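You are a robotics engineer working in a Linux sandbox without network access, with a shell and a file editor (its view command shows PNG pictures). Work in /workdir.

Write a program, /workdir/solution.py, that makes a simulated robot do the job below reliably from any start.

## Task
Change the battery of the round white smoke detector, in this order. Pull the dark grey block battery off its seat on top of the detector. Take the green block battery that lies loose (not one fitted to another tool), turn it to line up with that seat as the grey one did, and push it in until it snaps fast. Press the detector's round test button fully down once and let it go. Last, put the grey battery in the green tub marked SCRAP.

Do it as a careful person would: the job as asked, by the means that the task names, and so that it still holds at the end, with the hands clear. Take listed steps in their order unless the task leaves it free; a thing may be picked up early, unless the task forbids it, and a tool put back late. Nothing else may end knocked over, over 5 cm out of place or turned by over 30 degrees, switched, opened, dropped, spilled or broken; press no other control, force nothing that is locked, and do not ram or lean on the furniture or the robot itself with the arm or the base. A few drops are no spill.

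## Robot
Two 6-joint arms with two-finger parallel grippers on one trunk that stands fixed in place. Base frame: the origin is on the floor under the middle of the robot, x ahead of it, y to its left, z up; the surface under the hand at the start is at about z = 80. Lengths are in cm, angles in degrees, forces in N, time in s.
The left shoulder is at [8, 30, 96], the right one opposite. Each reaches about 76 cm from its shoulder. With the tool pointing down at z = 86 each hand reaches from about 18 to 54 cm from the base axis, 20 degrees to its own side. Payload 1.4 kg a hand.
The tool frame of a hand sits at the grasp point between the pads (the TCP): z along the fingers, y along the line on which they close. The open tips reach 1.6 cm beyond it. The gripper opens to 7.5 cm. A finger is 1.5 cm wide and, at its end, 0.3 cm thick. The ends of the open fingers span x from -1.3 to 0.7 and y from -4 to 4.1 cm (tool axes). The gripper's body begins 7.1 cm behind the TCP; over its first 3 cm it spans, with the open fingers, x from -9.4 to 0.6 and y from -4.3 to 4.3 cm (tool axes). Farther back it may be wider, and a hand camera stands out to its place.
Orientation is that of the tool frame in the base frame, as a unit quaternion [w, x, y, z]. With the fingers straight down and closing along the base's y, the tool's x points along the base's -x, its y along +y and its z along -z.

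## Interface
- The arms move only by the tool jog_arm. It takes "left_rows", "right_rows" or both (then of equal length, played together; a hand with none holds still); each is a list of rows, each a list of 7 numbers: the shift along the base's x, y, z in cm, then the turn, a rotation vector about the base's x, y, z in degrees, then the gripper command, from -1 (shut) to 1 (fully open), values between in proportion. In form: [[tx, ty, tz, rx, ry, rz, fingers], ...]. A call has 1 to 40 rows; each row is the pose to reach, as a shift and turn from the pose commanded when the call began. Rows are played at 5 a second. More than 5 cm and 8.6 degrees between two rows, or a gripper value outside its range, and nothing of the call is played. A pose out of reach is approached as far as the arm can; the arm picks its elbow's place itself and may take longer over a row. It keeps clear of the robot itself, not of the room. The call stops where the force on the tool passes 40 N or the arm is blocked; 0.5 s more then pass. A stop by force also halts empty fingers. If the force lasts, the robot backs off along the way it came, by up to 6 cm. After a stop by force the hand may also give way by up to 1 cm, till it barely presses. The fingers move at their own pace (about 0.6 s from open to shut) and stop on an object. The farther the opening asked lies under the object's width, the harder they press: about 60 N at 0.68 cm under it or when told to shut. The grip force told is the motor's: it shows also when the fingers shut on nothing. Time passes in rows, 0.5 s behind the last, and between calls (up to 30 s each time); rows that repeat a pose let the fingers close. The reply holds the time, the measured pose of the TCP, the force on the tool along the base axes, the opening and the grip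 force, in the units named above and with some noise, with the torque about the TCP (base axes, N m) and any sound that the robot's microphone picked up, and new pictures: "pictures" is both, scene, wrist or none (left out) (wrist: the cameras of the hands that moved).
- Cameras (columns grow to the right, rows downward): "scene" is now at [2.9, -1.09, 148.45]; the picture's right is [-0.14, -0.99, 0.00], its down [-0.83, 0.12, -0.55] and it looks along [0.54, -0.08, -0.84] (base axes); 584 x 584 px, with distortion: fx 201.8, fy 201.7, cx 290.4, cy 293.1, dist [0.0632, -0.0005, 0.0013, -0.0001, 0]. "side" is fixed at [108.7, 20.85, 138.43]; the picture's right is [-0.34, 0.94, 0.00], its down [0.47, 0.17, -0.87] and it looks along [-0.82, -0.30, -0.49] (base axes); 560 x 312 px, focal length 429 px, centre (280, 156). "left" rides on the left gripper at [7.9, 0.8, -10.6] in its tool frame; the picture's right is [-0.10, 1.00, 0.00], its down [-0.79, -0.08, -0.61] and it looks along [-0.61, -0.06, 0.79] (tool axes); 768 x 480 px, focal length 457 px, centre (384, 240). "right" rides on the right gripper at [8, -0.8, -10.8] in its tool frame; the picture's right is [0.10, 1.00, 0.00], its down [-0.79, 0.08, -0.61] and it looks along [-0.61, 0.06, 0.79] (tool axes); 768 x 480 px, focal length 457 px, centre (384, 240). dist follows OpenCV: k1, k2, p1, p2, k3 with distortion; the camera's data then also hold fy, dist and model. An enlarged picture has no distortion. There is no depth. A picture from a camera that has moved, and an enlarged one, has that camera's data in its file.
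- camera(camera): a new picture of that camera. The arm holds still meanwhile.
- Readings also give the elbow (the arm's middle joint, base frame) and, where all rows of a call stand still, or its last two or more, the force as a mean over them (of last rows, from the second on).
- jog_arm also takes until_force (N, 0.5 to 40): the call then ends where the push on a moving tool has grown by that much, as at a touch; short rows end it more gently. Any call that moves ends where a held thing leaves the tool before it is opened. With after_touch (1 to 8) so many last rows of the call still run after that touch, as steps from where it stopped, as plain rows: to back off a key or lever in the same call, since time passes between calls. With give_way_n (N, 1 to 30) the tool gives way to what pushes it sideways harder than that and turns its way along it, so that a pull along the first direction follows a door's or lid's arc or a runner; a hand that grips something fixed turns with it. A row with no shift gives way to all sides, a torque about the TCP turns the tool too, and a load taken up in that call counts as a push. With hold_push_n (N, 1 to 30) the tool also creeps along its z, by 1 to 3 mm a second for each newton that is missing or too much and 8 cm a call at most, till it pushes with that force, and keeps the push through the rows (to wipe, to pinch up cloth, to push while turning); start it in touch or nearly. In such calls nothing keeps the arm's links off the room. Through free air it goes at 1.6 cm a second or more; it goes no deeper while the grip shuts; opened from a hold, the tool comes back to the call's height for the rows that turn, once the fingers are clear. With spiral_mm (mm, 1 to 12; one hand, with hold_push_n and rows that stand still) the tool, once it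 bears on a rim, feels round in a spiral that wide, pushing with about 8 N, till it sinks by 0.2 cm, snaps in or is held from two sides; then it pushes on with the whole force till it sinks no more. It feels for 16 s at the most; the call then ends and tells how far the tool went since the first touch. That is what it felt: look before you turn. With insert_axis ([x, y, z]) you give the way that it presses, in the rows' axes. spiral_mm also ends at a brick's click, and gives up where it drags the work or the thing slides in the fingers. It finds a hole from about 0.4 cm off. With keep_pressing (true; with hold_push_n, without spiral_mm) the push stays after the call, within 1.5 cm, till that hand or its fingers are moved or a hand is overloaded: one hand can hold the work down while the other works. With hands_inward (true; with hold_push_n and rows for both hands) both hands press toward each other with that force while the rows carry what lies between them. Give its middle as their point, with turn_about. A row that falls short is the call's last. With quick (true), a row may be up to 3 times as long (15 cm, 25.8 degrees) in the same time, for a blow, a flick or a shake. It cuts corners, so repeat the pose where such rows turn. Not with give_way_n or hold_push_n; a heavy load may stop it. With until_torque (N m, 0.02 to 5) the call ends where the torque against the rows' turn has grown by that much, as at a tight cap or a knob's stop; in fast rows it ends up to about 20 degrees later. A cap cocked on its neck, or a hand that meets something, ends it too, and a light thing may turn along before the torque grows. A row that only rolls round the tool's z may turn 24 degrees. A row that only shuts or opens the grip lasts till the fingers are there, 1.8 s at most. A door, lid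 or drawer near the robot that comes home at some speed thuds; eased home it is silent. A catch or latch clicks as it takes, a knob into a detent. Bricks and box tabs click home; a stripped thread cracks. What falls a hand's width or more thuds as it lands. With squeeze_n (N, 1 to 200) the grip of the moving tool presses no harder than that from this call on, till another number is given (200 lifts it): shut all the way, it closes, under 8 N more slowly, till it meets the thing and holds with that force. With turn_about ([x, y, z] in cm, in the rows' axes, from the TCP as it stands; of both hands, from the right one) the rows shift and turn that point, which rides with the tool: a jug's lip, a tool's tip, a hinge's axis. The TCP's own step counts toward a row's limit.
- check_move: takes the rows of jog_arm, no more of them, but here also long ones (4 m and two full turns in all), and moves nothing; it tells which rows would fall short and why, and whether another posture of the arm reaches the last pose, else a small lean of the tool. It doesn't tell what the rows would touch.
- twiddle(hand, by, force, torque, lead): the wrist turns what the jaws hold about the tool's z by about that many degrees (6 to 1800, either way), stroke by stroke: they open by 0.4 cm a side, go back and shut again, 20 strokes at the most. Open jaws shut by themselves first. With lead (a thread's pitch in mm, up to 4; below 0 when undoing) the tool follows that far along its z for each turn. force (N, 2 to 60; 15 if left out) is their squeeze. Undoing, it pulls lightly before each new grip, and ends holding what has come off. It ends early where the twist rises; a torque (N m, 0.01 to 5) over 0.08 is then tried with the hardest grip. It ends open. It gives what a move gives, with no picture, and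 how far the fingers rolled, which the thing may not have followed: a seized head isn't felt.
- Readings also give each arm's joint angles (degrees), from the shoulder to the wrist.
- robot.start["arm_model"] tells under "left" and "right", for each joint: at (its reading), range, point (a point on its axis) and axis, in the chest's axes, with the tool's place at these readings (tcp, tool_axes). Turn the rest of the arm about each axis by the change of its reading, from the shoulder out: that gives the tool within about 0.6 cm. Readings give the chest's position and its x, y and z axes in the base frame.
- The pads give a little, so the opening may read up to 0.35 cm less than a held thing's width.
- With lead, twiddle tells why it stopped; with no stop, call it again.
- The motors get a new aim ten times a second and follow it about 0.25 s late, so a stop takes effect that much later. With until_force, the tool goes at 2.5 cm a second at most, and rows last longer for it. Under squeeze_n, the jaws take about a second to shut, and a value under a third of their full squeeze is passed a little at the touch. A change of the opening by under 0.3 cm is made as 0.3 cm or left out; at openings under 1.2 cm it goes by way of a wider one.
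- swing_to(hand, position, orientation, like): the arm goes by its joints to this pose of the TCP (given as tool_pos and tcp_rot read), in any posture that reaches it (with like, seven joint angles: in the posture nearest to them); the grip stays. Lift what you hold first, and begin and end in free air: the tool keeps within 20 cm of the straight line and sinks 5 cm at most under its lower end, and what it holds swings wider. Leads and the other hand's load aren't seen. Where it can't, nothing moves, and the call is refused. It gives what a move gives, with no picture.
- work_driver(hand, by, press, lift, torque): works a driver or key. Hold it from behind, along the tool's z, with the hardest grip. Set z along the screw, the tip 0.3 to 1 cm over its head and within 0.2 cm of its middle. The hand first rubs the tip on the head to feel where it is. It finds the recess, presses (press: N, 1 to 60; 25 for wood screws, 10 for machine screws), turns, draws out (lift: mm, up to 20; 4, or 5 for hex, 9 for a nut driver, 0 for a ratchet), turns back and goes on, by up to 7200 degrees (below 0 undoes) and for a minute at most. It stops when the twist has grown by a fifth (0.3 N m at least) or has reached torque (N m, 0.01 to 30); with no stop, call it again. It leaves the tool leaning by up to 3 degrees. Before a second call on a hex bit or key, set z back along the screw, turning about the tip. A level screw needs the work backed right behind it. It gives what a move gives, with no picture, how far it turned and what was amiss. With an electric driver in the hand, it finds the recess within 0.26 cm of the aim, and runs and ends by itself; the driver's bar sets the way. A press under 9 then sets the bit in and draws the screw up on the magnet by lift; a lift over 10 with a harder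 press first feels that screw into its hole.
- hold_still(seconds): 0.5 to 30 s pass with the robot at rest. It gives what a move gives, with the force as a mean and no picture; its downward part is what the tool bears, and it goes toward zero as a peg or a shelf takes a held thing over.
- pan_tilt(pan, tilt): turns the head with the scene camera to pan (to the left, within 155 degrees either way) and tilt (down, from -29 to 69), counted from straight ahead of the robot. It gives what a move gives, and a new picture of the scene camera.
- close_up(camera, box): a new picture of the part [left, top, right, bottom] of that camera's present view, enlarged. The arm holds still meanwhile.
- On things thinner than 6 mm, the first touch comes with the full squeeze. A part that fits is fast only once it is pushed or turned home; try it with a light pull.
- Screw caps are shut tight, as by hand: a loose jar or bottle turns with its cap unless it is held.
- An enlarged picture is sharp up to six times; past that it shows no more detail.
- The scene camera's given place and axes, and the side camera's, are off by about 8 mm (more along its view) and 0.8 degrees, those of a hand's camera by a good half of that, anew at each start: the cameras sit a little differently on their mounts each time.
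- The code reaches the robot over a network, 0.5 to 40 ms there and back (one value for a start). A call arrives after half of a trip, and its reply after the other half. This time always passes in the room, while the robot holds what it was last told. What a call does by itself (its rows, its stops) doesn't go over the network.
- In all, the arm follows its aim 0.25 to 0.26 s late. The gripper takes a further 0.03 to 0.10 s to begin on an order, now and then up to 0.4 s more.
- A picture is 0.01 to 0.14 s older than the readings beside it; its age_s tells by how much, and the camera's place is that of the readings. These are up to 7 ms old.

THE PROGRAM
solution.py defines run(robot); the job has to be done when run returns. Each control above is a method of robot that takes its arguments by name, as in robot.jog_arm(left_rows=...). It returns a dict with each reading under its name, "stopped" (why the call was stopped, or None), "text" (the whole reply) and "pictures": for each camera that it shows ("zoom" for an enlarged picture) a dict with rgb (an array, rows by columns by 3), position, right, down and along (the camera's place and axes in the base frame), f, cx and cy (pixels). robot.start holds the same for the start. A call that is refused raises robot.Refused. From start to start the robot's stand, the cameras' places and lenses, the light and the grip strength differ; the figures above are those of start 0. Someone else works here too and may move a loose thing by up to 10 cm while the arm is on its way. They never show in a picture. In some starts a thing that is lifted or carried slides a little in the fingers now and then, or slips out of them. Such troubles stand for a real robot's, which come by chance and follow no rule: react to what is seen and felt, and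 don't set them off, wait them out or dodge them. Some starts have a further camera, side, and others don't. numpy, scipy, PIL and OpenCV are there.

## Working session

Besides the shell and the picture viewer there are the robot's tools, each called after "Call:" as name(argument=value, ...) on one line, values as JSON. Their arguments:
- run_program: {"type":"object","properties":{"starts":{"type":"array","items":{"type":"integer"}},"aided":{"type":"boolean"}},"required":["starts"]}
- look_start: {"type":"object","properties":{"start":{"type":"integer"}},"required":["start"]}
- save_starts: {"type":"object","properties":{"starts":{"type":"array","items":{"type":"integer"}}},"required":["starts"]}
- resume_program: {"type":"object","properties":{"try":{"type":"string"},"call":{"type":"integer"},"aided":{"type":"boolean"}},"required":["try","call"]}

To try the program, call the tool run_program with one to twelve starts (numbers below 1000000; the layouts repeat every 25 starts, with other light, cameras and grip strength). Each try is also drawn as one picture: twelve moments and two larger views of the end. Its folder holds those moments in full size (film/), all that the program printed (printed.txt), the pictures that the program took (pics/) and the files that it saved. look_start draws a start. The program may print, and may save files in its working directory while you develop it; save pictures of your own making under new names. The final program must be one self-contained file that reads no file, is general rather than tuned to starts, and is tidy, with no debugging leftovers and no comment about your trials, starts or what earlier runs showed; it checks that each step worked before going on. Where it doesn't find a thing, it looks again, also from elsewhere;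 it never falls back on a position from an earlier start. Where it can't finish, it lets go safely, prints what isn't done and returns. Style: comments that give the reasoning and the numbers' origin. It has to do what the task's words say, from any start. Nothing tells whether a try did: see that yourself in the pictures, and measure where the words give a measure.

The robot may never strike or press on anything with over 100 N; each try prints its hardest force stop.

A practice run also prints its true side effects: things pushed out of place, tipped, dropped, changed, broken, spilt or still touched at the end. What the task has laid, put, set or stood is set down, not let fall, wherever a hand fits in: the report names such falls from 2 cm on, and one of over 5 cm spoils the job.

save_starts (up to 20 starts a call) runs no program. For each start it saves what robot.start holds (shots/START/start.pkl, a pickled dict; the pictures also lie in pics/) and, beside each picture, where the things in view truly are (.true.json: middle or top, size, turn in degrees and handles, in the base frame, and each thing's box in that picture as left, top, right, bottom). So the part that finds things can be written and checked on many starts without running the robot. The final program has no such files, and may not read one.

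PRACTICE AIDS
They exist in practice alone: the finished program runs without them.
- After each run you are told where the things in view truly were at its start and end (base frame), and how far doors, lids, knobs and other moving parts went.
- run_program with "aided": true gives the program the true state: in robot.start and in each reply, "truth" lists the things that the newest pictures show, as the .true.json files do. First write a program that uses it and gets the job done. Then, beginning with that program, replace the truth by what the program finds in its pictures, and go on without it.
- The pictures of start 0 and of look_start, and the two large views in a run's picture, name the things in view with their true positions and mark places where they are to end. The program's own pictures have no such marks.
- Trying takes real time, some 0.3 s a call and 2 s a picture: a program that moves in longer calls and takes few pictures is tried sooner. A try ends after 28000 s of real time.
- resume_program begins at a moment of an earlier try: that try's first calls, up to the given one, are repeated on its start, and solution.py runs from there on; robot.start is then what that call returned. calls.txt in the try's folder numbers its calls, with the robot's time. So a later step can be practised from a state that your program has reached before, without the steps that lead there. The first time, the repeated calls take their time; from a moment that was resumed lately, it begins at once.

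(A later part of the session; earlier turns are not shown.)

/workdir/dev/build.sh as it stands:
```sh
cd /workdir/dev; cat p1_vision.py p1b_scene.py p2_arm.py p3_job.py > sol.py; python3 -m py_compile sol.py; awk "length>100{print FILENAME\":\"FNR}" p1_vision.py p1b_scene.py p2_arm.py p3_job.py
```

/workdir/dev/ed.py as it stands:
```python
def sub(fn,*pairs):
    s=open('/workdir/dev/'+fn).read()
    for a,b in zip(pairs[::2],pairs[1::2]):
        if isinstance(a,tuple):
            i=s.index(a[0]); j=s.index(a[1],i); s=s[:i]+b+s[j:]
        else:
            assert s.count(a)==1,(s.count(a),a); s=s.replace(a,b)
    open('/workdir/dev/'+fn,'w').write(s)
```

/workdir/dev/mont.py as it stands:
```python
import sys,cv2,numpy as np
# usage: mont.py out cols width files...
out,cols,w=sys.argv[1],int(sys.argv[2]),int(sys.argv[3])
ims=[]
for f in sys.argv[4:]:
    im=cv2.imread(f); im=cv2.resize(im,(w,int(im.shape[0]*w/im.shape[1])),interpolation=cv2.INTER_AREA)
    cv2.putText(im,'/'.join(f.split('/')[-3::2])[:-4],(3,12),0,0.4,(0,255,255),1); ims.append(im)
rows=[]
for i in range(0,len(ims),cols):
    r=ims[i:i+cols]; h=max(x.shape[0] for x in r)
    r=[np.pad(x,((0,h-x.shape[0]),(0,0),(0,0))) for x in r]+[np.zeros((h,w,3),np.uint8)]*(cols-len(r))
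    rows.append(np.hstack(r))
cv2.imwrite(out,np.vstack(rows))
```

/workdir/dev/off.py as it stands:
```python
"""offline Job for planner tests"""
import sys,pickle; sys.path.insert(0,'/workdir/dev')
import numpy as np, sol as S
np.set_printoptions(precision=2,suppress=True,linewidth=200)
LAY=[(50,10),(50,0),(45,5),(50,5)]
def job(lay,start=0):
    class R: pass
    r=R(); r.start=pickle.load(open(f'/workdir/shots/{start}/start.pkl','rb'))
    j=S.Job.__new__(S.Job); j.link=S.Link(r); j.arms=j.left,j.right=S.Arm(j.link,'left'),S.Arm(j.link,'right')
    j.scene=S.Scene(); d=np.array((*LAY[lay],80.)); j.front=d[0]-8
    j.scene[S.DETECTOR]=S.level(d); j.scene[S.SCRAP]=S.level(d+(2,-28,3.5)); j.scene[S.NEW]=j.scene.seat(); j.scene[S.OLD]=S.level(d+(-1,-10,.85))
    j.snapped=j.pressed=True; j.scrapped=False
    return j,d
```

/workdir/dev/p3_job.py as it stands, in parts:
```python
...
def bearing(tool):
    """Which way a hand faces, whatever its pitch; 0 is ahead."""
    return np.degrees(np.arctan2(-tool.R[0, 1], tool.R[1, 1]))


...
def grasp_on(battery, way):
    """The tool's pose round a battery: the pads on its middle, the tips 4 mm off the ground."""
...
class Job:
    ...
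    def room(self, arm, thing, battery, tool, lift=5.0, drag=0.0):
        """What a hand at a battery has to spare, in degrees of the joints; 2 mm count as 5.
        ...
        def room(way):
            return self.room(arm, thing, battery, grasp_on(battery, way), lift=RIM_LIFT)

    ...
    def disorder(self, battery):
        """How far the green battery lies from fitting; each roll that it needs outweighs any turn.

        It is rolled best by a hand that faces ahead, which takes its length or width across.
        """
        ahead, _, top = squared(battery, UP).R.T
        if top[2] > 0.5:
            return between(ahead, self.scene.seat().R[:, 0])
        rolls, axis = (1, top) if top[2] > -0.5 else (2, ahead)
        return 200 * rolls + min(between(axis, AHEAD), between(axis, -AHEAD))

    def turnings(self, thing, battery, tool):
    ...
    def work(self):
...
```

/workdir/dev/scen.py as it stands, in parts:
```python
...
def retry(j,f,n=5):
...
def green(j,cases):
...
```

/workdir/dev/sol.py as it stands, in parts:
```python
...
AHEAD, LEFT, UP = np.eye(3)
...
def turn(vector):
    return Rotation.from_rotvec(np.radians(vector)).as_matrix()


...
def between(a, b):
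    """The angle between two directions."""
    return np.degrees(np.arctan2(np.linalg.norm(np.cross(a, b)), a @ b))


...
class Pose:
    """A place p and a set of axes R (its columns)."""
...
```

```bash
cd /workdir/dev; cat > /tmp/q.py <<'E'
import sys; sys.path.insert(0,'/workdir/dev')
from off import *
j,d=job(1)
for x,y in ((-8,14),(-8,20),(-2,14),(-8,-10)):
  arm=j.left if y>0 else j.right
  for yaw in (0,45,90,135,180,225,270,315):
    b=S.Pose(d+(x,y,1.3),S.turn(yaw*S.UP)@S.turn(90*S.AHEAD))
    print(x,y,'bearing',round(S.bearing(S.grasp_on(b,S.Way(0,1,0)))),[round(max(j.room(arm,S.NEW,b,S.grasp_on(b,S.Way(0,1,p))),-99)) for p in (-40,-30,-15,0,22,30,40,47)])
E
python3 /tmp/q.py
```

```text
-8 14 bearing -90 [-68, -40, 10, 10, 10, 10, 10, 10]
-8 14 bearing -45 [-50, -40, -1, 10, 10, 10, 10, 9]
-8 14 bearing 0 [-18, -99, 0, 10, 10, 10, 10, 9]
-8 14 bearing 45 [-18, 5, 10, 10, 10, 10, 10, 10]
-8 14 bearing 90 [-18, 10, 10, 10, -1, -6, -6, -12]
-8 14 bearing 135 [-18, -35, -36, -38, -44, -46, -6, -48]
-8 14 bearing 180 [-18, -31, -32, -35, -41, -43, -46, -99]
-8 14 bearing -135 [-18, 10, 10, 10, 2, -3, -10, -16]
-8 20 bearing -90 [-18, 10, 10, 10, 10, 10, 10, 10]
-8 20 bearing -45 [-18, -20, 7, 10, 10, 10, 10, 9]
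-8 20 bearing 0 [-18, -99, 4, 10, 10, 10, 9, 8]
-8 20 bearing 45 [-18, 3, 10, 10, 10, 10, 10, 10]
-8 20 bearing 90 [-18, 10, 10, 10, 7, 2, -5, -11]
-8 20 bearing 135 [-18, -23, -25, -29, -36, -39, -43, -46]
-8 20 bearing 180 [-18, -42, -42, -44, -48, -50, -52, -54]
-8 20 bearing -135 [-18, 10, 10, 5, -7, -12, -19, -24]
-2 14 bearing -90 [-89, -40, 5, 10, 10, 10, 10, 10]
-2 14 bearing -45 [-73, -40, -99, 6, 10, 10, 10, 10]
-2 14 bearing 0 [-18, -99, -99, 6, 10, 10, 10, 10]
-2 14 bearing 45 [-18, -99, 2, 10, 10, 10, 10, 10]
-2 14 bearing 90 [-18, 10, 10, 10, 3, -2, -6, -48]
-2 14 bearing 135 [-18, -33, -33, -35, -41, -99, -99, -99]
-2 14 bearing 180 [-18, -37, -37, -39, -44, -99, -99, -99]
-2 14 bearing -135 [-18, 10, 10, 9, -1, -5, -24, -99]
-8 -10 bearing -90 [-68, -57, -63, 5, -6, -11, -17, -23]
-8 -10 bearing -45 [-44, -37, -63, 7, 10, 10, 10, 10]
-8 -10 bearing 0 [-18, -99, -5, 10, 10, 10, 10, 10]
-8 -10 bearing 45 [-93, -40, -11, 10, 10, 10, 10, 10]
-8 -10 bearing 90 [-66, -40, 10, 10, -3, -5, -5, -5]
-8 -10 bearing 135 [-18, 10, 10, 10, -3, -47, -69, -40]
-8 -10 bearing 180 [-18, -98, -27, -30, -36, -39, -99, -99]
-8 -10 bearing -135 [-18, -42, -42, -44, -48, -50, -6, -48]
```

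```bash
cd /workdir/dev; cat > /tmp/e.py <<'E'
from ed import sub
sub('p3_job.py','''        It is rolled best by a hand that faces ahead, which takes its length or width across.
''','''        The left hand swings farthest when it faces right, and then brings the left side up.
''','''        rolls, axis = (1, top) if top[2] > -0.5 else (2, ahead)
        return 200 * rolls + min(between(axis, AHEAD), between(axis, -AHEAD))
''','''        if top[2] > -0.5:
            return 200 + between(top, LEFT)
        return 400 + min(between(ahead, AHEAD), between(ahead, -AHEAD))
''')
E
PYTHONPATH=. python3 /tmp/e.py; sh build.sh; OMP_NUM_THREADS=1 timeout 550 python3 t15.py
```

```text
0 side   2 2 1 2 2 2 5s
0 side2  1 1 2 2 1 3 6s
0 down   2 2 2 2 2 2 7s
0 end    2 1 1 2 2 1 5s
0 end2   1 2 2 1 3 2 11s
0 flat   0 0 1 0 1 1 2s
1 side   2 2 1 2 2 2 5s
1 side2  1 1 2 2 1 2 6s
1 down   2 2 2 2 2 2 8s
1 end    2 1 1 2 2 1 5s
1 end2   1 2 2 1 2 2 14s
1 flat   0 0 1 0 1 1 4s
2 side   2 2 1 2 2 2 5s
2 side2  1 1 2 2 1 2 5s
2 down   2 2 2 2 2 2 6s
2 end    2 1 1 2 2 1 4s
2 end2   1 2 2 1 2 2 8s
2 flat   0 0 1 0 1 1 4s
3 side   2 2 1 2 2 2 5s
3 side2  1 1 2 2 1 2 6s
3 down   2 2 2 2 2 2 7s
3 end    2 1 1 2 2 1 5s
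3 end2   1 2 2 1 3 2 11s
3 flat   0 0 1 0 1 1 4s
```

```bash
cd /workdir
cat > solution.py <<'E'
import sys; sys.path.insert(0,'/workdir/dev')
import wrap, scen, numpy as np
from wrap import S
def main(robot):
    j=S.Job(robot); scen.retry(j,j.take_off_old)
    d=j.scene[S.DETECTOR].p; lay=int(np.argmin([np.hypot(*(d[:2]-c)) for c in ((50,10),(50,0),(45,5),(50,5))]))
    C=[[('drop',0,5.3,3.4),('drop',-5.4,0,3.6),('drop',3,5,3.6,-20)],
       [('drop',0,5.6,3.4,10),('drop',-4,4,3.6),('drop',-1,8,4.2)],
       [('drop',0,5.8,3.8),('drop',-3,6.5,4.2),(9,12,-20)],
       [('drop',-2,5.2,3.5),('drop',-5,2,3.4),('drop',-0.5,0,4.4)]][lay]
    scen.green(j,C)
    j.work()
def run(robot): wrap.run(robot,main)
E
```

```text
(no output)
```

Call:
run_program(starts=[54,55,56,57], aided=true)

```text
start 54: the program ran to its end; ended at 927 s after 719 calls; force stops 0; side effects: none; picture: runs/054_start54/film.png
truly, at the start (base frame, cm): smoke detector middle [50.0, 10.0, 81.5], turned 0.0 degrees; smoke detector test button middle [50.0, 7.8, 83.4], slid to -0.0 (shut 0.0, open 0.4); grey block battery middle [50.0, 12.0, 83.9], turned 0.0 degrees; green offcut tub middle [52.0, -18.0, 83.5], turned -90.0 degrees; green block battery middle [50.0, 23.0, 80.8], turned 0.0 degrees; pipe offcut middle [49.2, -21.0, 81.1], turned -81.0 degrees; pipe offcut middle [52.2, -20.9, 81.1], turned -63.0 degrees; pipe offcut middle [49.2, -14.0, 81.1], turned -90.0 degrees; pipe offcut middle [52.2, -13.9, 81.1], turned -72.0 degrees; pipe offcut middle [55.2, -13.9, 81.1], turned -54.0 degrees; middle screw head middle [68.0, 37.0, 86.6], turned to -0.0 degrees (shut 0.0, open 360.0); oak moulding middle [67.0, -39.0, 84.0], turned -90.0 degrees; fixing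 batten middle [68.0, 37.0, 82.2], turned -90.0 degrees; skirting sample middle [67.5, -16.0, 85.9], turned -90.0 degrees; proud nail middle [68.0, 12.0, 87.3], slid to 0.0 (shut 0.0, open 1.6); stud offcut middle [68.0, 12.0, 83.1], turned -90.0 degrees
truly, at the end (base frame, cm): smoke detector middle [50.2, 9.8, 81.5], turned -1.0 degrees; smoke detector test button middle [50.2, 7.6, 83.4], slid to -0.0 (shut 0.0, open 0.4); grey block battery middle [55.2, -18.6, 81.2], turned 0.0 degrees; green offcut tub middle [52.0, -18.0, 83.5], turned -90.0 degrees; pipe offcut middle [49.2, -21.0, 81.1], turned -81.0 degrees; pipe offcut middle [52.2, -20.9, 81.1], turned -63.0 degrees; green block battery middle [50.2, 11.8, 83.9], turned -1.0 degrees; middle screw head middle [68.0, 37.0, 86.6], turned to -0.0 degrees (shut 0.0, open 360.0); oak moulding middle [67.0, -39.0, 84.0], turned -90.0 degrees; pipe offcut middle [49.2, -14.0, 81.1], turned -90.0 degrees; fixing batten middle [68.0, 37.0, 82.2], turned -90.0 degrees; sunk screw head middle [68.0, 27.0, 84.4], turned to -0.0 degrees (shut 0.0, open 360.0); pipe offcut middle [52.2, -13.9, 81.1], turned -72.0 degrees; pipe offcut middle [55.2, -13.9, 81.1], turned -54.0 degrees; glue gun trigger middle [74.1, -55.4, 88.5], slid to -0.0 (shut 0.0, open 1.2); glue gun switch middle [75.0, -57.0, 94.9], turned to -8.0 degrees (shut -8.0, open 8.0)
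truly, parts that move: smoke detector test button slides from 0 (shut) to 4 (open) mm: -0 at the start, -0 to 4 on the way, -0 at the end; middle screw head turns from 0 (shut) to 360 (open) degrees: -0 at the start, -0 to -0 on the way, -0 at the end; proud nail slides from 0 (shut) to 16 (open) mm: 0 at the start, 0 to 0 on the way, 0 at the end; fluted dowel slides from 0 (shut) to 25 (open) mm: 0 at the start, 0 to 0 on the way, 0 at the end; left screw head turns from 0 (shut) to 360 (open) degrees: -0 at the start, -0 to -0 on the way, -0 at the end; sunk screw head turns from 0 (shut) to 360 (open) degrees: -0 at the start, -0 to -0 on the way, -0 at the end; middle screw slides from 0 (shut) to 22 (open) mm: -0 at the start, -0 to -0 on the way, -0 at the end; left screw slides from 0 (shut) to 22 (open) mm: -0 at the start, -0 to -0 on the way, -0 at the end
--- placing ('drop', 0, 5.3, 3.4)
--- TEST ('drop', 0, 5.3, 3.4) [49.9, 17.1, 81.3] y-14.0 t90
--- HELD [42.5, 29.2, 80.9] y4.0 t0
--- OK [43.8, 23.5, 80.8] y1.0 t0 det [50.1, 10.0, 81.5] y-1.0 t0
--- placing ('drop', -5.4, 0, 3.6)
--- TEST ('drop', -5.4, 0, 3.6) [43.5, 12.0, 82.6] y57.0 t69
setback: the green battery lies otherwise than expected
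setback: the green battery lies otherwise than expected
setback: the green battery lies otherwise than expected
setback: the green battery lies otherwise than expected
setback: the green battery lies otherwise than expected
setback: the green battery lies otherwise than expected
setback: the green battery lies otherwise than expected
setback: the green battery is not where it was
GAVE UP
done: pull off the grey battery
setback: the green battery lies otherwise than expected
setback: the green battery is not where it was
setback: the green battery lies otherwise than expected
setback: the green battery lies otherwise than expected
setback: the green battery is not where it was
setback: the green battery lies otherwise than expected
setback: the green battery is not where it was
done: snap in the green battery
done: press the test button
done: put the grey battery in the tub

start 55: the program ran to its end; ended at 455 s after 389 calls; force stops 0; side effects: new cell tipped; picture: runs/054_start55/film.png
truly, at the start (base frame, cm): smoke detector middle [50.0, 0.0, 81.5], turned 0.0 degrees; smoke detector test button middle [50.0, -2.2, 83.4], slid to -0.0 (shut 0.0, open 0.4); grey block battery middle [50.0, 2.0, 83.9], turned 0.0 degrees; green offcut tub middle [52.0, -28.0, 83.5], turned -90.0 degrees; pipe offcut middle [49.2, -31.0, 81.1], turned -81.0 degrees; pipe offcut middle [49.2, -24.0, 81.1], turned -90.0 degrees; pipe offcut middle [52.2, -30.9, 81.1], turned -63.0 degrees; pipe offcut middle [52.2, -23.9, 81.1], turned -72.0 degrees; pipe offcut middle [55.2, -23.9, 81.1], turned -54.0 degrees; green block battery middle [50.0, 13.0, 80.8], turned 0.0 degrees; fixing batten middle [68.0, 27.0, 82.2], turned -90.0 degrees; skirting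 sample middle [67.5, -26.0, 85.9], turned -90.0 degrees; oak moulding middle [67.0, -49.0, 84.0], turned -90.0 degrees; stud offcut middle [68.0, 2.0, 83.1], turned -90.0 degrees; fluted dowel middle [81.0, -30.0, 85.2], slid to 0.0 (shut 0.0, open 2.5); claw hammer middle [80.8, 21.3, 81.6], turned -90.0 degrees
truly, at the end (base frame, cm): smoke detector middle [50.1, 0.1, 81.5], turned 0.0 degrees; smoke detector test button middle [50.1, -2.1, 83.4], slid to -0.0 (shut 0.0, open 0.4); grey block battery middle [42.4, -9.5, 80.8], turned -1.0 degrees; green offcut tub middle [52.0, -28.0, 83.5], turned -90.0 degrees; pipe offcut middle [49.2, -31.0, 81.1], turned -81.0 degrees; pipe offcut middle [52.2, -30.9, 81.1], turned -63.0 degrees; pipe offcut middle [49.2, -24.0, 81.1], turned -90.0 degrees; pipe offcut middle [52.2, -23.9, 81.1], turned -72.0 degrees; pipe offcut middle [55.2, -23.9, 81.1], turned -54.0 degrees; left screw head middle [68.0, 37.0, 86.6], turned to -0.0 degrees (shut 0.0, open 360.0); left screw middle [68.0, 37.0, 85.3], slid to -0.0 (shut 0.0, open 2.2); oak moulding middle [67.0, -49.0, 84.0], turned -90.0 degrees; fixing batten middle [68.0, 27.0, 82.2], turned -90.0 degrees; green block battery middle [45.5, 4.2, 82.6], turned 3.0 degrees; skirting sample middle [67.5, -26.0, 85.9], turned -90.0 degrees; sunk screw head middle [68.0, 17.0, 84.4], turned to -0.0 degrees (shut 0.0, open 360.0)
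truly, parts that move: smoke detector test button slides from 0 (shut) to 4 (open) mm: -0 at the start, -0 to -0 on the way, -0 at the end; fluted dowel slides from 0 (shut) to 25 (open) mm: 0 at the start, 0 to 0 on the way, 0 at the end; left screw head turns from 0 (shut) to 360 (open) degrees: -0 at the start, -0 to -0 on the way, -0 at the end; middle screw head turns from 0 (shut) to 360 (open) degrees: -0 at the start, -0 to -0 on the way, -0 at the end; sunk screw head turns from 0 (shut) to 360 (open) degrees: -0 at the start, -0 to -0 on the way, -0 at the end; middle screw slides from 0 (shut) to 22 (open) mm: -0 at the start, -0 to -0 on the way, -0 at the end; proud nail slides from 0 (shut) to 16 (open) mm: 0 at the start, 0 to 0 on the way, 0 at the end; left screw slides from 0 (shut) to 22 (open) mm: -0 at the start, -0 to -0 on the way, -0 at the end
--- placing ('drop', 0, 5.6, 3.4, 10)
setback: the green battery slipped out of the left hand
--- TEST ('drop', 0, 5.6, 3.4, 10) [49.2, 7.1, 81.3] y13.0 t90
--- HELD [42.5, 19.2, 80.9] y-4.0 t0
--- OK [43.7, 13.9, 80.8] y0.0 t0 det [50.1, 0.1, 81.5] y0.0 t0
--- placing ('drop', -4, 4, 3.6)
--- TEST ('drop', -4, 4, 3.6) [45.5, 4.2, 82.6] y3.0 t52
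setback: the green battery lies where the fingers cannot get at it
setback: the green battery lies where the fingers cannot get at it
setback: the green battery lies where the fingers cannot get at it
setback: the green battery lies where the fingers cannot get at it
setback: the green battery lies where the fingers cannot get at it
setback: the green battery lies where the fingers cannot get at it
setback: the green battery lies where the fingers cannot get at it
setback: the green battery lies where the fingers cannot get at it
GAVE UP
done: pull off the grey battery
setback: the green battery lies where the fingers cannot get at it
setback: the green battery lies where the fingers cannot get at it
setback: the green battery lies where the fingers cannot get at it
setback: the green battery lies where the fingers cannot get at it
setback: the green battery lies where the fingers cannot get at it
setback: the green battery lies where the fingers cannot get at it
setback: the green battery lies where the fingers cannot get at it
setback: the green battery lies where the fingers cannot get at it
setback: the green battery lies where the fingers cannot get at it
setback: the green battery lies where the fingers cannot get at it
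setback: the green battery lies where the fingers cannot get at it
setback: the green battery lies where the fingers cannot get at it
setback: the green battery lies where the fingers cannot get at it
setback: the green battery lies where the fingers cannot get at it
NOT DONE: snap in the green battery
NOT DONE: press the test button
NOT DONE: put the grey battery in the tub

start 56: the program ran to its end; ended at 551 s after 487 calls; force stops 0; side effects: none; picture: runs/054_start56/film.png
truly, at the start (base frame, cm): smoke detector middle [45.0, 5.0, 81.5], turned 0.0 degrees; smoke detector test button middle [45.0, 2.8, 83.4], slid to -0.0 (shut 0.0, open 0.4); grey block battery middle [45.0, 7.0, 83.9], turned 0.0 degrees; green offcut tub middle [47.0, -23.0, 83.5], turned -90.0 degrees; green block battery middle [45.0, 18.0, 80.8], turned 0.0 degrees; pipe offcut middle [44.2, -26.0, 81.1], turned -81.0 degrees; pipe offcut middle [47.2, -25.9, 81.1], turned -63.0 degrees; pipe offcut middle [44.2, -19.0, 81.1], turned -90.0 degrees; pipe offcut middle [47.2, -18.9, 81.1], turned -72.0 degrees; pipe offcut middle [50.2, -18.9, 81.1], turned -54.0 degrees; fixing batten middle [63.0, 32.0, 82.2], turned -90.0 degrees; stud offcut middle [63.0, 7.0, 83.1], turned -90.0 degrees; skirting sample middle [62.5, -21.0, 85.9], turned -90.0 degrees; oak moulding middle [62.0, -44.0, 84.0], turned -90.0 degrees; claw hammer middle [75.8, 26.3, 81.6], turned -90.0 degrees; drill driver chuck middle [78.7, 41.0, 100.7], turned to -0.0 degrees (shut 0.0, open 360.0)
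truly, at the end (base frame, cm): smoke detector middle [45.0, 4.9, 81.5], turned 0.0 degrees; smoke detector test button middle [45.0, 2.7, 83.4], slid to -0.0 (shut 0.0, open 0.4); grey block battery middle [50.2, -23.5, 81.2], turned 0.0 degrees; green offcut tub middle [47.0, -23.0, 83.5], turned -90.0 degrees; pipe offcut middle [44.2, -26.0, 81.2], turned -81.0 degrees; pipe offcut middle [47.2, -25.9, 81.1], turned -63.0 degrees; pipe offcut middle [44.2, -19.0, 81.2], turned -90.0 degrees; pipe offcut middle [47.2, -18.9, 81.2], turned -72.0 degrees; pipe offcut middle [50.2, -18.7, 81.1], turned -53.0 degrees; oak moulding middle [62.0, -44.0, 84.0], turned -90.0 degrees; fixing batten middle [63.0, 32.0, 82.2], turned -90.0 degrees; sunk screw head middle [63.0, 22.0, 84.4], turned to -0.0 degrees (shut 0.0, open 360.0); green block battery middle [45.0, 6.9, 83.9], turned 0.0 degrees; skirting sample middle [62.5, -21.0, 85.9], turned -90.0 degrees; glue gun trigger middle [69.1, -60.4, 88.5], slid to -0.0 (shut 0.0, open 1.2); glue gun switch middle [70.0, -62.0, 94.9], turned to -8.0 degrees (shut -8.0, open 8.0)
truly, parts that move: smoke detector test button slides from 0 (shut) to 4 (open) mm: -0 at the start, -0 to 4 on the way, -0 at the end; drill driver chuck turns from 0 (shut) to 360 (open) degrees: -0 at the start, -0 to -0 on the way, -0 at the end; glue gun trigger slides from 0 (shut) to 12 (open) mm: -0 at the start, -0 to -0 on the way, -0 at the end; glue gun switch turns from -8 (shut) to 8 (open) degrees: -8 at the start, -8 to -8 on the way, -8 at the end; left screw head turns from 0 (shut) to 360 (open) degrees: -0 at the start, -0 to -0 on the way, -0 at the end; middle screw head turns from 0 (shut) to 360 (open) degrees: -0 at the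 start, -0 to -0 on the way, -0 at the end; sunk screw head turns from 0 (shut) to 360 (open) degrees: -0 at the start, -0 to -0 on the way, -0 at the end; middle screw slides from 0 (shut) to 22 (open) mm: -0 at the start, -0 to -0 on the way, -0 at the end
--- placing ('drop', 0, 5.8, 3.8)
--- TEST ('drop', 0, 5.8, 3.8) [45.2, 12.7, 81.3] y-12.0 t90
--- HELD [37.3, 18.6, 80.9] y4.0 t0
--- OK [38.7, 18.9, 80.8] y0.0 t0 det [45.1, 5.0, 81.5] y0.0 t0
--- placing ('drop', -3, 6.5, 4.2)
--- TEST ('drop', -3, 6.5, 4.2) [42.7, 12.1, 80.8] y33.0 t0
--- HELD [37.0, 19.2, 80.9] y4.0 t0
--- OK [38.8, 18.8, 80.8] y0.0 t0 det [45.1, 5.0, 81.5] y0.0 t0
--- placing (9, 12, -20)
--- TEST (9, 12, -20) [53.7, 16.8, 80.8] y-19.0 t0
--- HELD [53.7, 16.8, 80.9] y-19.0 t0
--- OK [38.8, 18.8, 80.8] y-1.0 t0 det [45.1, 5.0, 81.5] y0.0 t0
done: pull off the grey battery
done: snap in the green battery
done: press the test button
done: put the grey battery in the tub

start 57: the program ran to its end; ended at 595 s after 490 calls; force stops 0; side effects: none; picture: runs/054_start57/film.png
truly, at the start (base frame, cm): smoke detector middle [50.0, 5.0, 81.5], turned 0.0 degrees; smoke detector test button middle [50.0, 2.8, 83.4], slid to -0.0 (shut 0.0, open 0.4); grey block battery middle [50.0, 7.0, 83.9], turned 0.0 degrees; green offcut tub middle [52.0, -23.0, 83.5], turned -90.0 degrees; pipe offcut middle [49.2, -26.0, 81.1], turned -81.0 degrees; pipe offcut middle [52.2, -25.9, 81.1], turned -63.0 degrees; pipe offcut middle [49.2, -19.0, 81.1], turned -90.0 degrees; green block battery middle [50.0, 18.0, 80.8], turned 0.0 degrees; pipe offcut middle [52.2, -18.9, 81.1], turned -72.0 degrees; pipe offcut middle [55.2, -18.9, 81.1], turned -54.0 degrees; fixing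 batten middle [68.0, 32.0, 82.2], turned -90.0 degrees; skirting sample middle [67.5, -21.0, 85.9], turned -90.0 degrees; oak moulding middle [67.0, -44.0, 84.0], turned -90.0 degrees; stud offcut middle [68.0, 7.0, 83.1], turned -90.0 degrees; claw hammer middle [80.8, 26.3, 81.6], turned -90.0 degrees; fluted dowel middle [81.0, -25.0, 85.2], slid to 0.0 (shut 0.0, open 2.5)
truly, at the end (base frame, cm): smoke detector middle [51.1, 5.0, 81.5], turned 0.0 degrees; smoke detector test button middle [51.1, 2.8, 83.4], slid to -0.0 (shut 0.0, open 0.4); grey block battery middle [55.4, -23.3, 81.2], turned 0.0 degrees; green offcut tub middle [52.0, -23.0, 83.5], turned -90.0 degrees; pipe offcut middle [49.2, -26.0, 81.2], turned -81.0 degrees; pipe offcut middle [52.2, -25.9, 81.2], turned -63.0 degrees; pipe offcut middle [49.2, -19.0, 81.2], turned -90.0 degrees; pipe offcut middle [52.2, -18.9, 81.2], turned -72.0 degrees; pipe offcut middle [55.1, -18.5, 81.1], turned -52.0 degrees; oak moulding middle [67.0, -44.0, 84.0], turned -90.0 degrees; green block battery middle [51.1, 7.0, 83.9], turned 0.0 degrees; fixing batten middle [68.0, 32.0, 82.2], turned -90.0 degrees; sunk screw head middle [68.0, 22.0, 84.4], turned to -0.0 degrees (shut 0.0, open 360.0); skirting sample middle [67.5, -21.0, 85.9], turned -90.0 degrees
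truly, parts that move: smoke detector test button slides from 0 (shut) to 4 (open) mm: -0 at the start, -0 to 4 on the way, -0 at the end; fluted dowel slides from 0 (shut) to 25 (open) mm: 0 at the start, 0 to 0 on the way, 0 at the end; left screw head turns from 0 (shut) to 360 (open) degrees: -0 at the start, -0 to -0 on the way, -0 at the end; middle screw head turns from 0 (shut) to 360 (open) degrees: -0 at the start, -0 to -0 on the way, -0 at the end; sunk screw head turns from 0 (shut) to 360 (open) degrees: -0 at the start, -0 to -0 on the way, -0 at the end; middle screw slides from 0 (shut) to 22 (open) mm: -0 at the start, -0 to -0 on the way, -0 at the end; proud nail slides from 0 (shut) to 16 (open) mm: 0 at the start, 0 to 0 on the way, 0 at the end; left screw slides from 0 (shut) to 22 (open) mm: -0 at the start, -0 to -0 on the way, -0 at the end
--- placing ('drop', -2, 5.2, 3.5)
--- TEST ('drop', -2, 5.2, 3.5) [48.7, 12.2, 81.3] y9.0 t90
--- HELD [42.7, 12.1, 80.8] y-5.0 t0
--- OK [44.5, 18.5, 80.8] y0.0 t0 det [50.9, 5.0, 81.5] y0.0 t0
--- placing ('drop', -5, 2, 3.4)
--- TEST ('drop', -5, 2, 3.4) [41.0, 8.3, 80.8] y152.0 t180
--- HELD [41.0, 8.4, 80.8] y153.0 t180
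--- OK [44.5, 18.4, 80.8] y-180.0 t180 det [51.0, 5.0, 81.5] y0.0 t0
--- placing ('drop', -0.5, 0, 4.4)
setback: the green battery slipped out of the left hand
--- TEST ('drop', -0.5, 0, 4.4) [50.2, 5.1, 84.3] y5.0 t22
setback: the green battery lies otherwise than expected
setback: the green battery lies otherwise than expected
--- HELD [41.9, 18.3, 80.8] y5.0 t0
--- OK [44.8, 18.3, 80.8] y0.0 t0 det [51.2, 4.8, 81.5] y0.0 t0
done: pull off the grey battery
done: snap in the green battery
done: press the test button
done: put the grey battery in the tub
```

```bash
cd /workdir; grep -n -A45 "TEST ('drop', -5.4" runs/054_start54/log.txt | grep -v -e mount -e parklag -e align -e 'smoke det' -e 'scrap tub' -e 'grey batt' -e let_go | cut -c1-200; grep -n -A12 "TEST ('drop', -5, 2" runs/054_start57/log.txt | grep -e green -e orient | cut -c1-200;  grep -n -A12 "TEST ('drop', -4, 4" runs/054_start55/log.txt | grep -e green -e orient | cut -c1-200
```

```text
144:[159 t194] >> --- TEST ('drop', -5.4, 0, 3.6) [43.5, 12.0, 82.6] y57.0 t69
146-[159 t194] survey []
151-[166 t198]   above green battery 0.02/1.00 [40.53 27.1  80.85] [ -0.    0.  -87.4] | true [43.6, 13.3, 81.3] y62.0 t90 o045
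152-[167 t198]   above green battery 1.00/1.00 [43.22 14.3  81.3 ] [80.7 47.2 47.2] | true [43.6, 13.3, 81.3] y62.0 t90 o046
153-[167 t198]     oriented [43.22 14.3  81.3 ] [80.7 47.2 47.2]
154-[167 t198] take ['left', 'the green battery', <bound method Job.way_to_fit of <sol.Job object at 0x7fec851b5e80>>]
155-[167 t198] move_aside ['the green battery']
156-[167 t198] pick ['left', 'the green battery', (0, 1, 22)]
160-[172 t209]   locate green battery 1.00/1.00 [42.81 14.61 81.12] [81.8 48.7 46.7] d [-0.4  0.3 -0.2  0.4  1.6  0.4] | true [43.6, 13.3, 81.3] y62.0 t90 o048
161-[173 t210]    settle l [0.2, 1.5] [42.49 14.68 84.07] err [-0.   -0.1  -0.03  0.12 -0.05 -0.26] F [1.2, 0.8, 2.1] w 6.01
162-[174 t210]   locate green battery 1.00/1.00 [42.79 14.5  81.17] [80.9 48.1 47.2] d [-0.  -0.1  0.1  0.   0.7  0.1] | true [43.6, 13.3, 81.3] y62.0 t90 o049
163-[174 t210] close_on ['left', 'the green battery', (0, 1, 22)]
164-[175 t212]    settle l [0.12] [42.5  14.72 81.97] err [ 0.03  0.05  0.01 -0.02 -0.01 -0.12] F [0.5, -0.2, 1.3] w 6.01
165-[176 t213]    fingers l [0.0] [42.5  14.73 81.94] err  F [-0.6, 1.2, 2.5] w 4.5
166-[176 t213] carry ['left', '[41.41 25.04 81.3 ] [   0.7 -126.9 -126.9]']
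167-[179 t220]    settle l [0.15] [41.45 24.67 84.09] err [ 0.04 -0.   -0.21 -0.01  0.15 -0.  ] F [0.2, -1.6, -1.4] w 4.5
168-[188 t228]    touch_down l [] [41.45 24.65 81.74] err [ 0.04 -0.02 -0.36 -0.02  0.02 -0.19] F [-0.4, -1.0, 6.4] w 4.5
169-[188 t228] release ['left']
170-[190 t231]    fingers l [5.9] [41.43 24.65 81.81] err  F [0.8, 0.7, 1.3] w 5.9
171-[191 t232] survey []
176-[198 t237]   above green battery 1.00/1.00 [41.59 23.66 81.3 ] [90.   1.3  1.3] | true [41.8, 22.9, 81.3] y-178.0 t90 o053
177-[198 t237]     oriented [41.59 23.66 81.3 ] [   1.8 -126.5 -126.5]
178-[198 t237] move_aside ['the green battery']
179-[198 t237] pick ['left', 'the green battery', (0, -1, 40)]
183-[203 t248]   locate green battery 1.00/0.63 [40.17 25.12 80.88] [  -1.6 -124.1 -125.1] d [-1.4  1.5 -0.4  0.4  3.4  0.3] | true [41.8, 22.9, 81.3] y-178.0 t90 o055
184-[204 t250]    settle l [0.2, 1.5] [40.06 25.58 83.67] err [-0.09 -0.14 -0.1  -0.13  0.26 -0.02] F [-0.9, -1.2, 2.0] w 6.01
185-[205 t250]   locate green battery 1.00/1.00 [40.33 24.99 80.65] [  -0.8 -124.4 -124.5] d [ 0.2 -0.1 -0.2 -0.   3.2  0.5] | true [41.8, 22.9, 81.3] y-178.0 t90 o056
186-[205 t250] close_on ['left', 'the green battery', (0, -1, 40)]
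187-[206 t251]    settle l [0.12] [40.22 25.52 81.33] err [-0.08 -0.07 -0.01 -0.16  0.19 -0.22] F [0.0, 0.8, 4.1] w 6.01
188-[207 t253]    fingers l [0.0] [40.2  25.46 81.29] err  F [-1.2, 1.0, 3.5] w 4.58
189-[207 t253] carry ['left', '[41.41 25.04 81.24] [ 19.6  -5.  -28.1]']
150-[167 t198]   above green battery 0.00/1.00 [45.01 18.2  82.3 ] [ 23.7  87.7 -23.7] | true [41.0, 8.3, 80.8] y152.0 t180 o045
151-[168 t198]   above green battery 1.00/1.00 [40.99  9.33 80.85] [  0.    0.  -27.7] | true [41.0, 8.3, 80.8] y152.0 t180 o046
152-[168 t198]     oriented [40.99  9.33 80.85] [  0.    0.  -27.7]
153-[168 t198] take ['left', 'the green battery', <bound method Job.way_to_fit of <sol.Job object at 0x7f32a97b5e80>>]
154-[168 t198] pick ['left', 'the green battery', (1, 1, 22)]
244-[283 t346]   above green battery 0.04/1.00 [38.06 15.9  81.3 ] [ 87.7 -23.9 -23.9] | true [45.5, 4.2, 82.6] y3.0 t52 o075
245-[284 t346]   above green battery 0.97/1.00 [44.62  3.77 82.3 ] [ 67.1  70.7 -67.1] | true [45.5, 4.2, 82.6] y3.0 t52 o076
246-[284 t346]     oriented [44.62  3.77 82.3 ] [ 67.1  70.7 -67.1]
247-[284 t346] take ['left', 'the green battery', <bound method Job.way_to_fit of <sol.Job object at 0x7fe0967b5e80>>]
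248-[284 t346] move_aside ['the green battery']
249-[284 t346] drag_clear ['the green battery']
```

```bash
cd /workdir; sed -n 189,275p runs/054_start54/log.txt | grep -v -e mount -e parklag -e align -e 'smoke det' -e 'scrap tub' -e 'grey batt' -e let_go -e 'take ' -e move_aside -e settle -e fingers -e release | sed 's/ battery//' | cut -c1-175; python3 dev/mont.py view/a.jpg 2 500 runs/054_start57/o046.jpg runs/054_start55/o076.jpg runs/054_start54/o056.jpg runs/054_start54/o061.jpg
```

```text
[207 t253] carry ['left', '[41.41 25.04 81.24] [ 19.6  -5.  -28.1]']
[219 t268]    touch_down l [] [41.6  25.44 81.28] err [-0.02  0.   -0.7  -0.57  0.24  0.42] F [-2.6, -0.1, 3.0] w 4.55
[222 t272] survey []
[229 t277]   above green 1.00/1.00 [42.47 23.94 80.85] [  0.    0.  -26.2] | true [42.7, 23.2, 80.8] y-25.0 t180 o060
[229 t277]     oriented [42.47 23.94 80.85] [-175.3   40.8    0. ]
[229 t277] pick ['left', 'the green', (1, -1, 30)]
[234 t286]   locate green 1.00/0.78 [42.01 24.78 80.71] [-175.2   39.8    1.5] d [-0.5  0.8 -0.1  0.5  0.9  0.6] | true [42.7, 23.2, 80.8] y-25.0 t180 o062
[236 t287]   locate green 1.00/1.00 [42.01 24.81 80.7 ] [-175.5   39.7    1.1] d [ 0.   0.  -0.   0.2  0.7  0.1] | true [42.7, 23.2, 80.8] y-25.0 t180 o063
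[236 t287] close_on ['left', 'the green', (1, -1, 30)]
[238 t290] carry ['left', '[41.41 31.04 82.45] [-87.   81.4  60.9]']
[250 t304]    touch_down l [] [41.56 30.3  83.18] err [ 0.1   0.07 -0.18  0.16 -0.33 -0.28] F [-1.1, -0.8, 2.5] w 2.5
[253 t308] survey []
[260 t314]   above green 1.00/1.00 [42.23 32.39 80.85] [  0.    0.  -83.9] | true [42.3, 31.8, 80.8] y-83.0 t180 o067
[260 t314]     oriented [42.23 32.39 80.85] [-133.9  120.3    0. ]
[260 t314] pick ['left', 'the green', (1, -1, 30)]
[265 t325]   locate green 1.00/0.55 [40.7  34.22 80.33] [ 133.  -120.5   -2.6] d [-1.5  1.8 -0.5  0.7  1.6 -0.5] | true [42.3, 31.8, 80.8] y-83.0 t180 o069
[265 t325]     oriented [40.7  34.22 80.33] [-133.4  120.9    0. ]
[265 t325] >> setback: the green lies otherwise than expected
[265 t325] drag_clear ['the green']
[265 t325]     drag_plan left -0.0 25.0 [1.5 2.6 0. ]
[269 t332]   locate green 1.00/1.00 [41.72 33.9  80.63] [-132.7  119.     1.6] d [ 1.  -0.3  0.3  2.  -0.5  0.6] | true [42.3, 31.8, 80.8] y-83.0 t180 o070
[273 t336]    touch_down l [] [41.55 33.89 83.32] err [ 0.02 -0.    0.2  -0.   -0.05 -0.08] F [-0.7, 0.7, 7.7] w 0.0
[274 t337]    push l [5.0] [41.47 33.93 83.3 ] err [-0.08  0.04 -0.02 -0.03  0.14  0.11] F [1.9, 0.0, 4.4] w 0.0
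[275 t340]    push l [5.0, 0.5] [43.09 36.79 83.21] err [-0.96 -1.43 -0.11 -2.5   2.02 -0.77] F [-4.4, -3.2, 6.5] w 0.0
[276 t341]    push l [0] [43.12 36.61 83.36] err [ 0.03 -0.18  0.15 -0.31 -0.16 -0.18] F [-1.8, 0.4, -0.5] w 0.0
[276 t341] survey []
[283 t344]   above green 1.00/1.00 [43.58 34.4  80.85] [  0.    0.  -83.4] | true [43.7, 33.9, 80.8] y-83.0 t180 o074
[283 t344]     oriented [43.58 34.4  80.85] [-134.4  119.8    0. ]
[283 t344] pick ['left', 'the green', (1, -1, 30)]
[288 t355]   locate green 0.50/0.82 [42.14 34.53 80.32] [-133.5  120.2    0.6] d [-1.4  0.1 -0.5  0.6  0.1 -0.6] | true [43.7, 33.9, 80.8] y-83.0 t180 o076
[288 t355]   locate green 1.00/0.63 [41.93 36.09 80.29] [-132.2  121.1   11.1] d [-1.6  1.7 -0.6  5.   5.  -1.5] | true [43.7, 33.9, 80.8] y-83.0 t180 o077
[288 t355]   locate green 0.31/0.93 [42.68 34.16 81.42] [-71.6  68.7 -60.3] d [-0.9 -0.2  0.6  3.6  3.5 -0.3] | true [43.7, 33.9, 80.8] y-83.0 t180 o078
[288 t355]   locate green 0.67/0.53 [41.97 35.41 79.54] [ 69.2 -58.3  74.9] d [-1.6  1.  -1.3 -8.   2.6 -0.5] | true [43.7, 33.9, 80.8] y-83.0 t180 o079
[288 t355]     oriented [41.93 36.09 80.29] [-132.2  121.1   11.1]
[288 t355] >> setback: the green lies otherwise than expected
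[288 t355] drag_clear ['the green']
[288 t355]     drag_plan left -0.0 25.0 [0. 3. 0.]
[292 t362]   locate green 1.00/1.00 [43.   35.99 80.77] [-134.7  117.6    5.4] d [ 1.1 -0.1  0.5 -1.7 -3.3  2.7] | true [43.7, 33.9, 80.8] y-83.0 t180 o080
[296 t367]    touch_down l [] [42.87 36.05 83.34] err [ 0.06  0.06  0.08  0.02 -0.33  0.08] F [1.1, 0.8, 6.4] w 0.0
[297 t368]    push l [5.0] [42.79 36.07 83.3 ] err [-0.08  0.02 -0.04  0.11  0.12  0.03] F [-3.4, -1.9, 4.5] w 0.0
[298 t371]    push l [5.0, 0.5] [42.52 39.64 83.28] err [-0.35 -1.41 -0.06 -2.6   0.57 -1.03] F [0.5, -3.3, 5.5] w 0.0
[299 t372]    push l [0] [42.58 39.46 83.39] err [ 0.06 -0.18  0.11 -0.29 -0.24 -0.19] F [0.6, 0.5, 1.0] w 0.0
[299 t372] survey []
```

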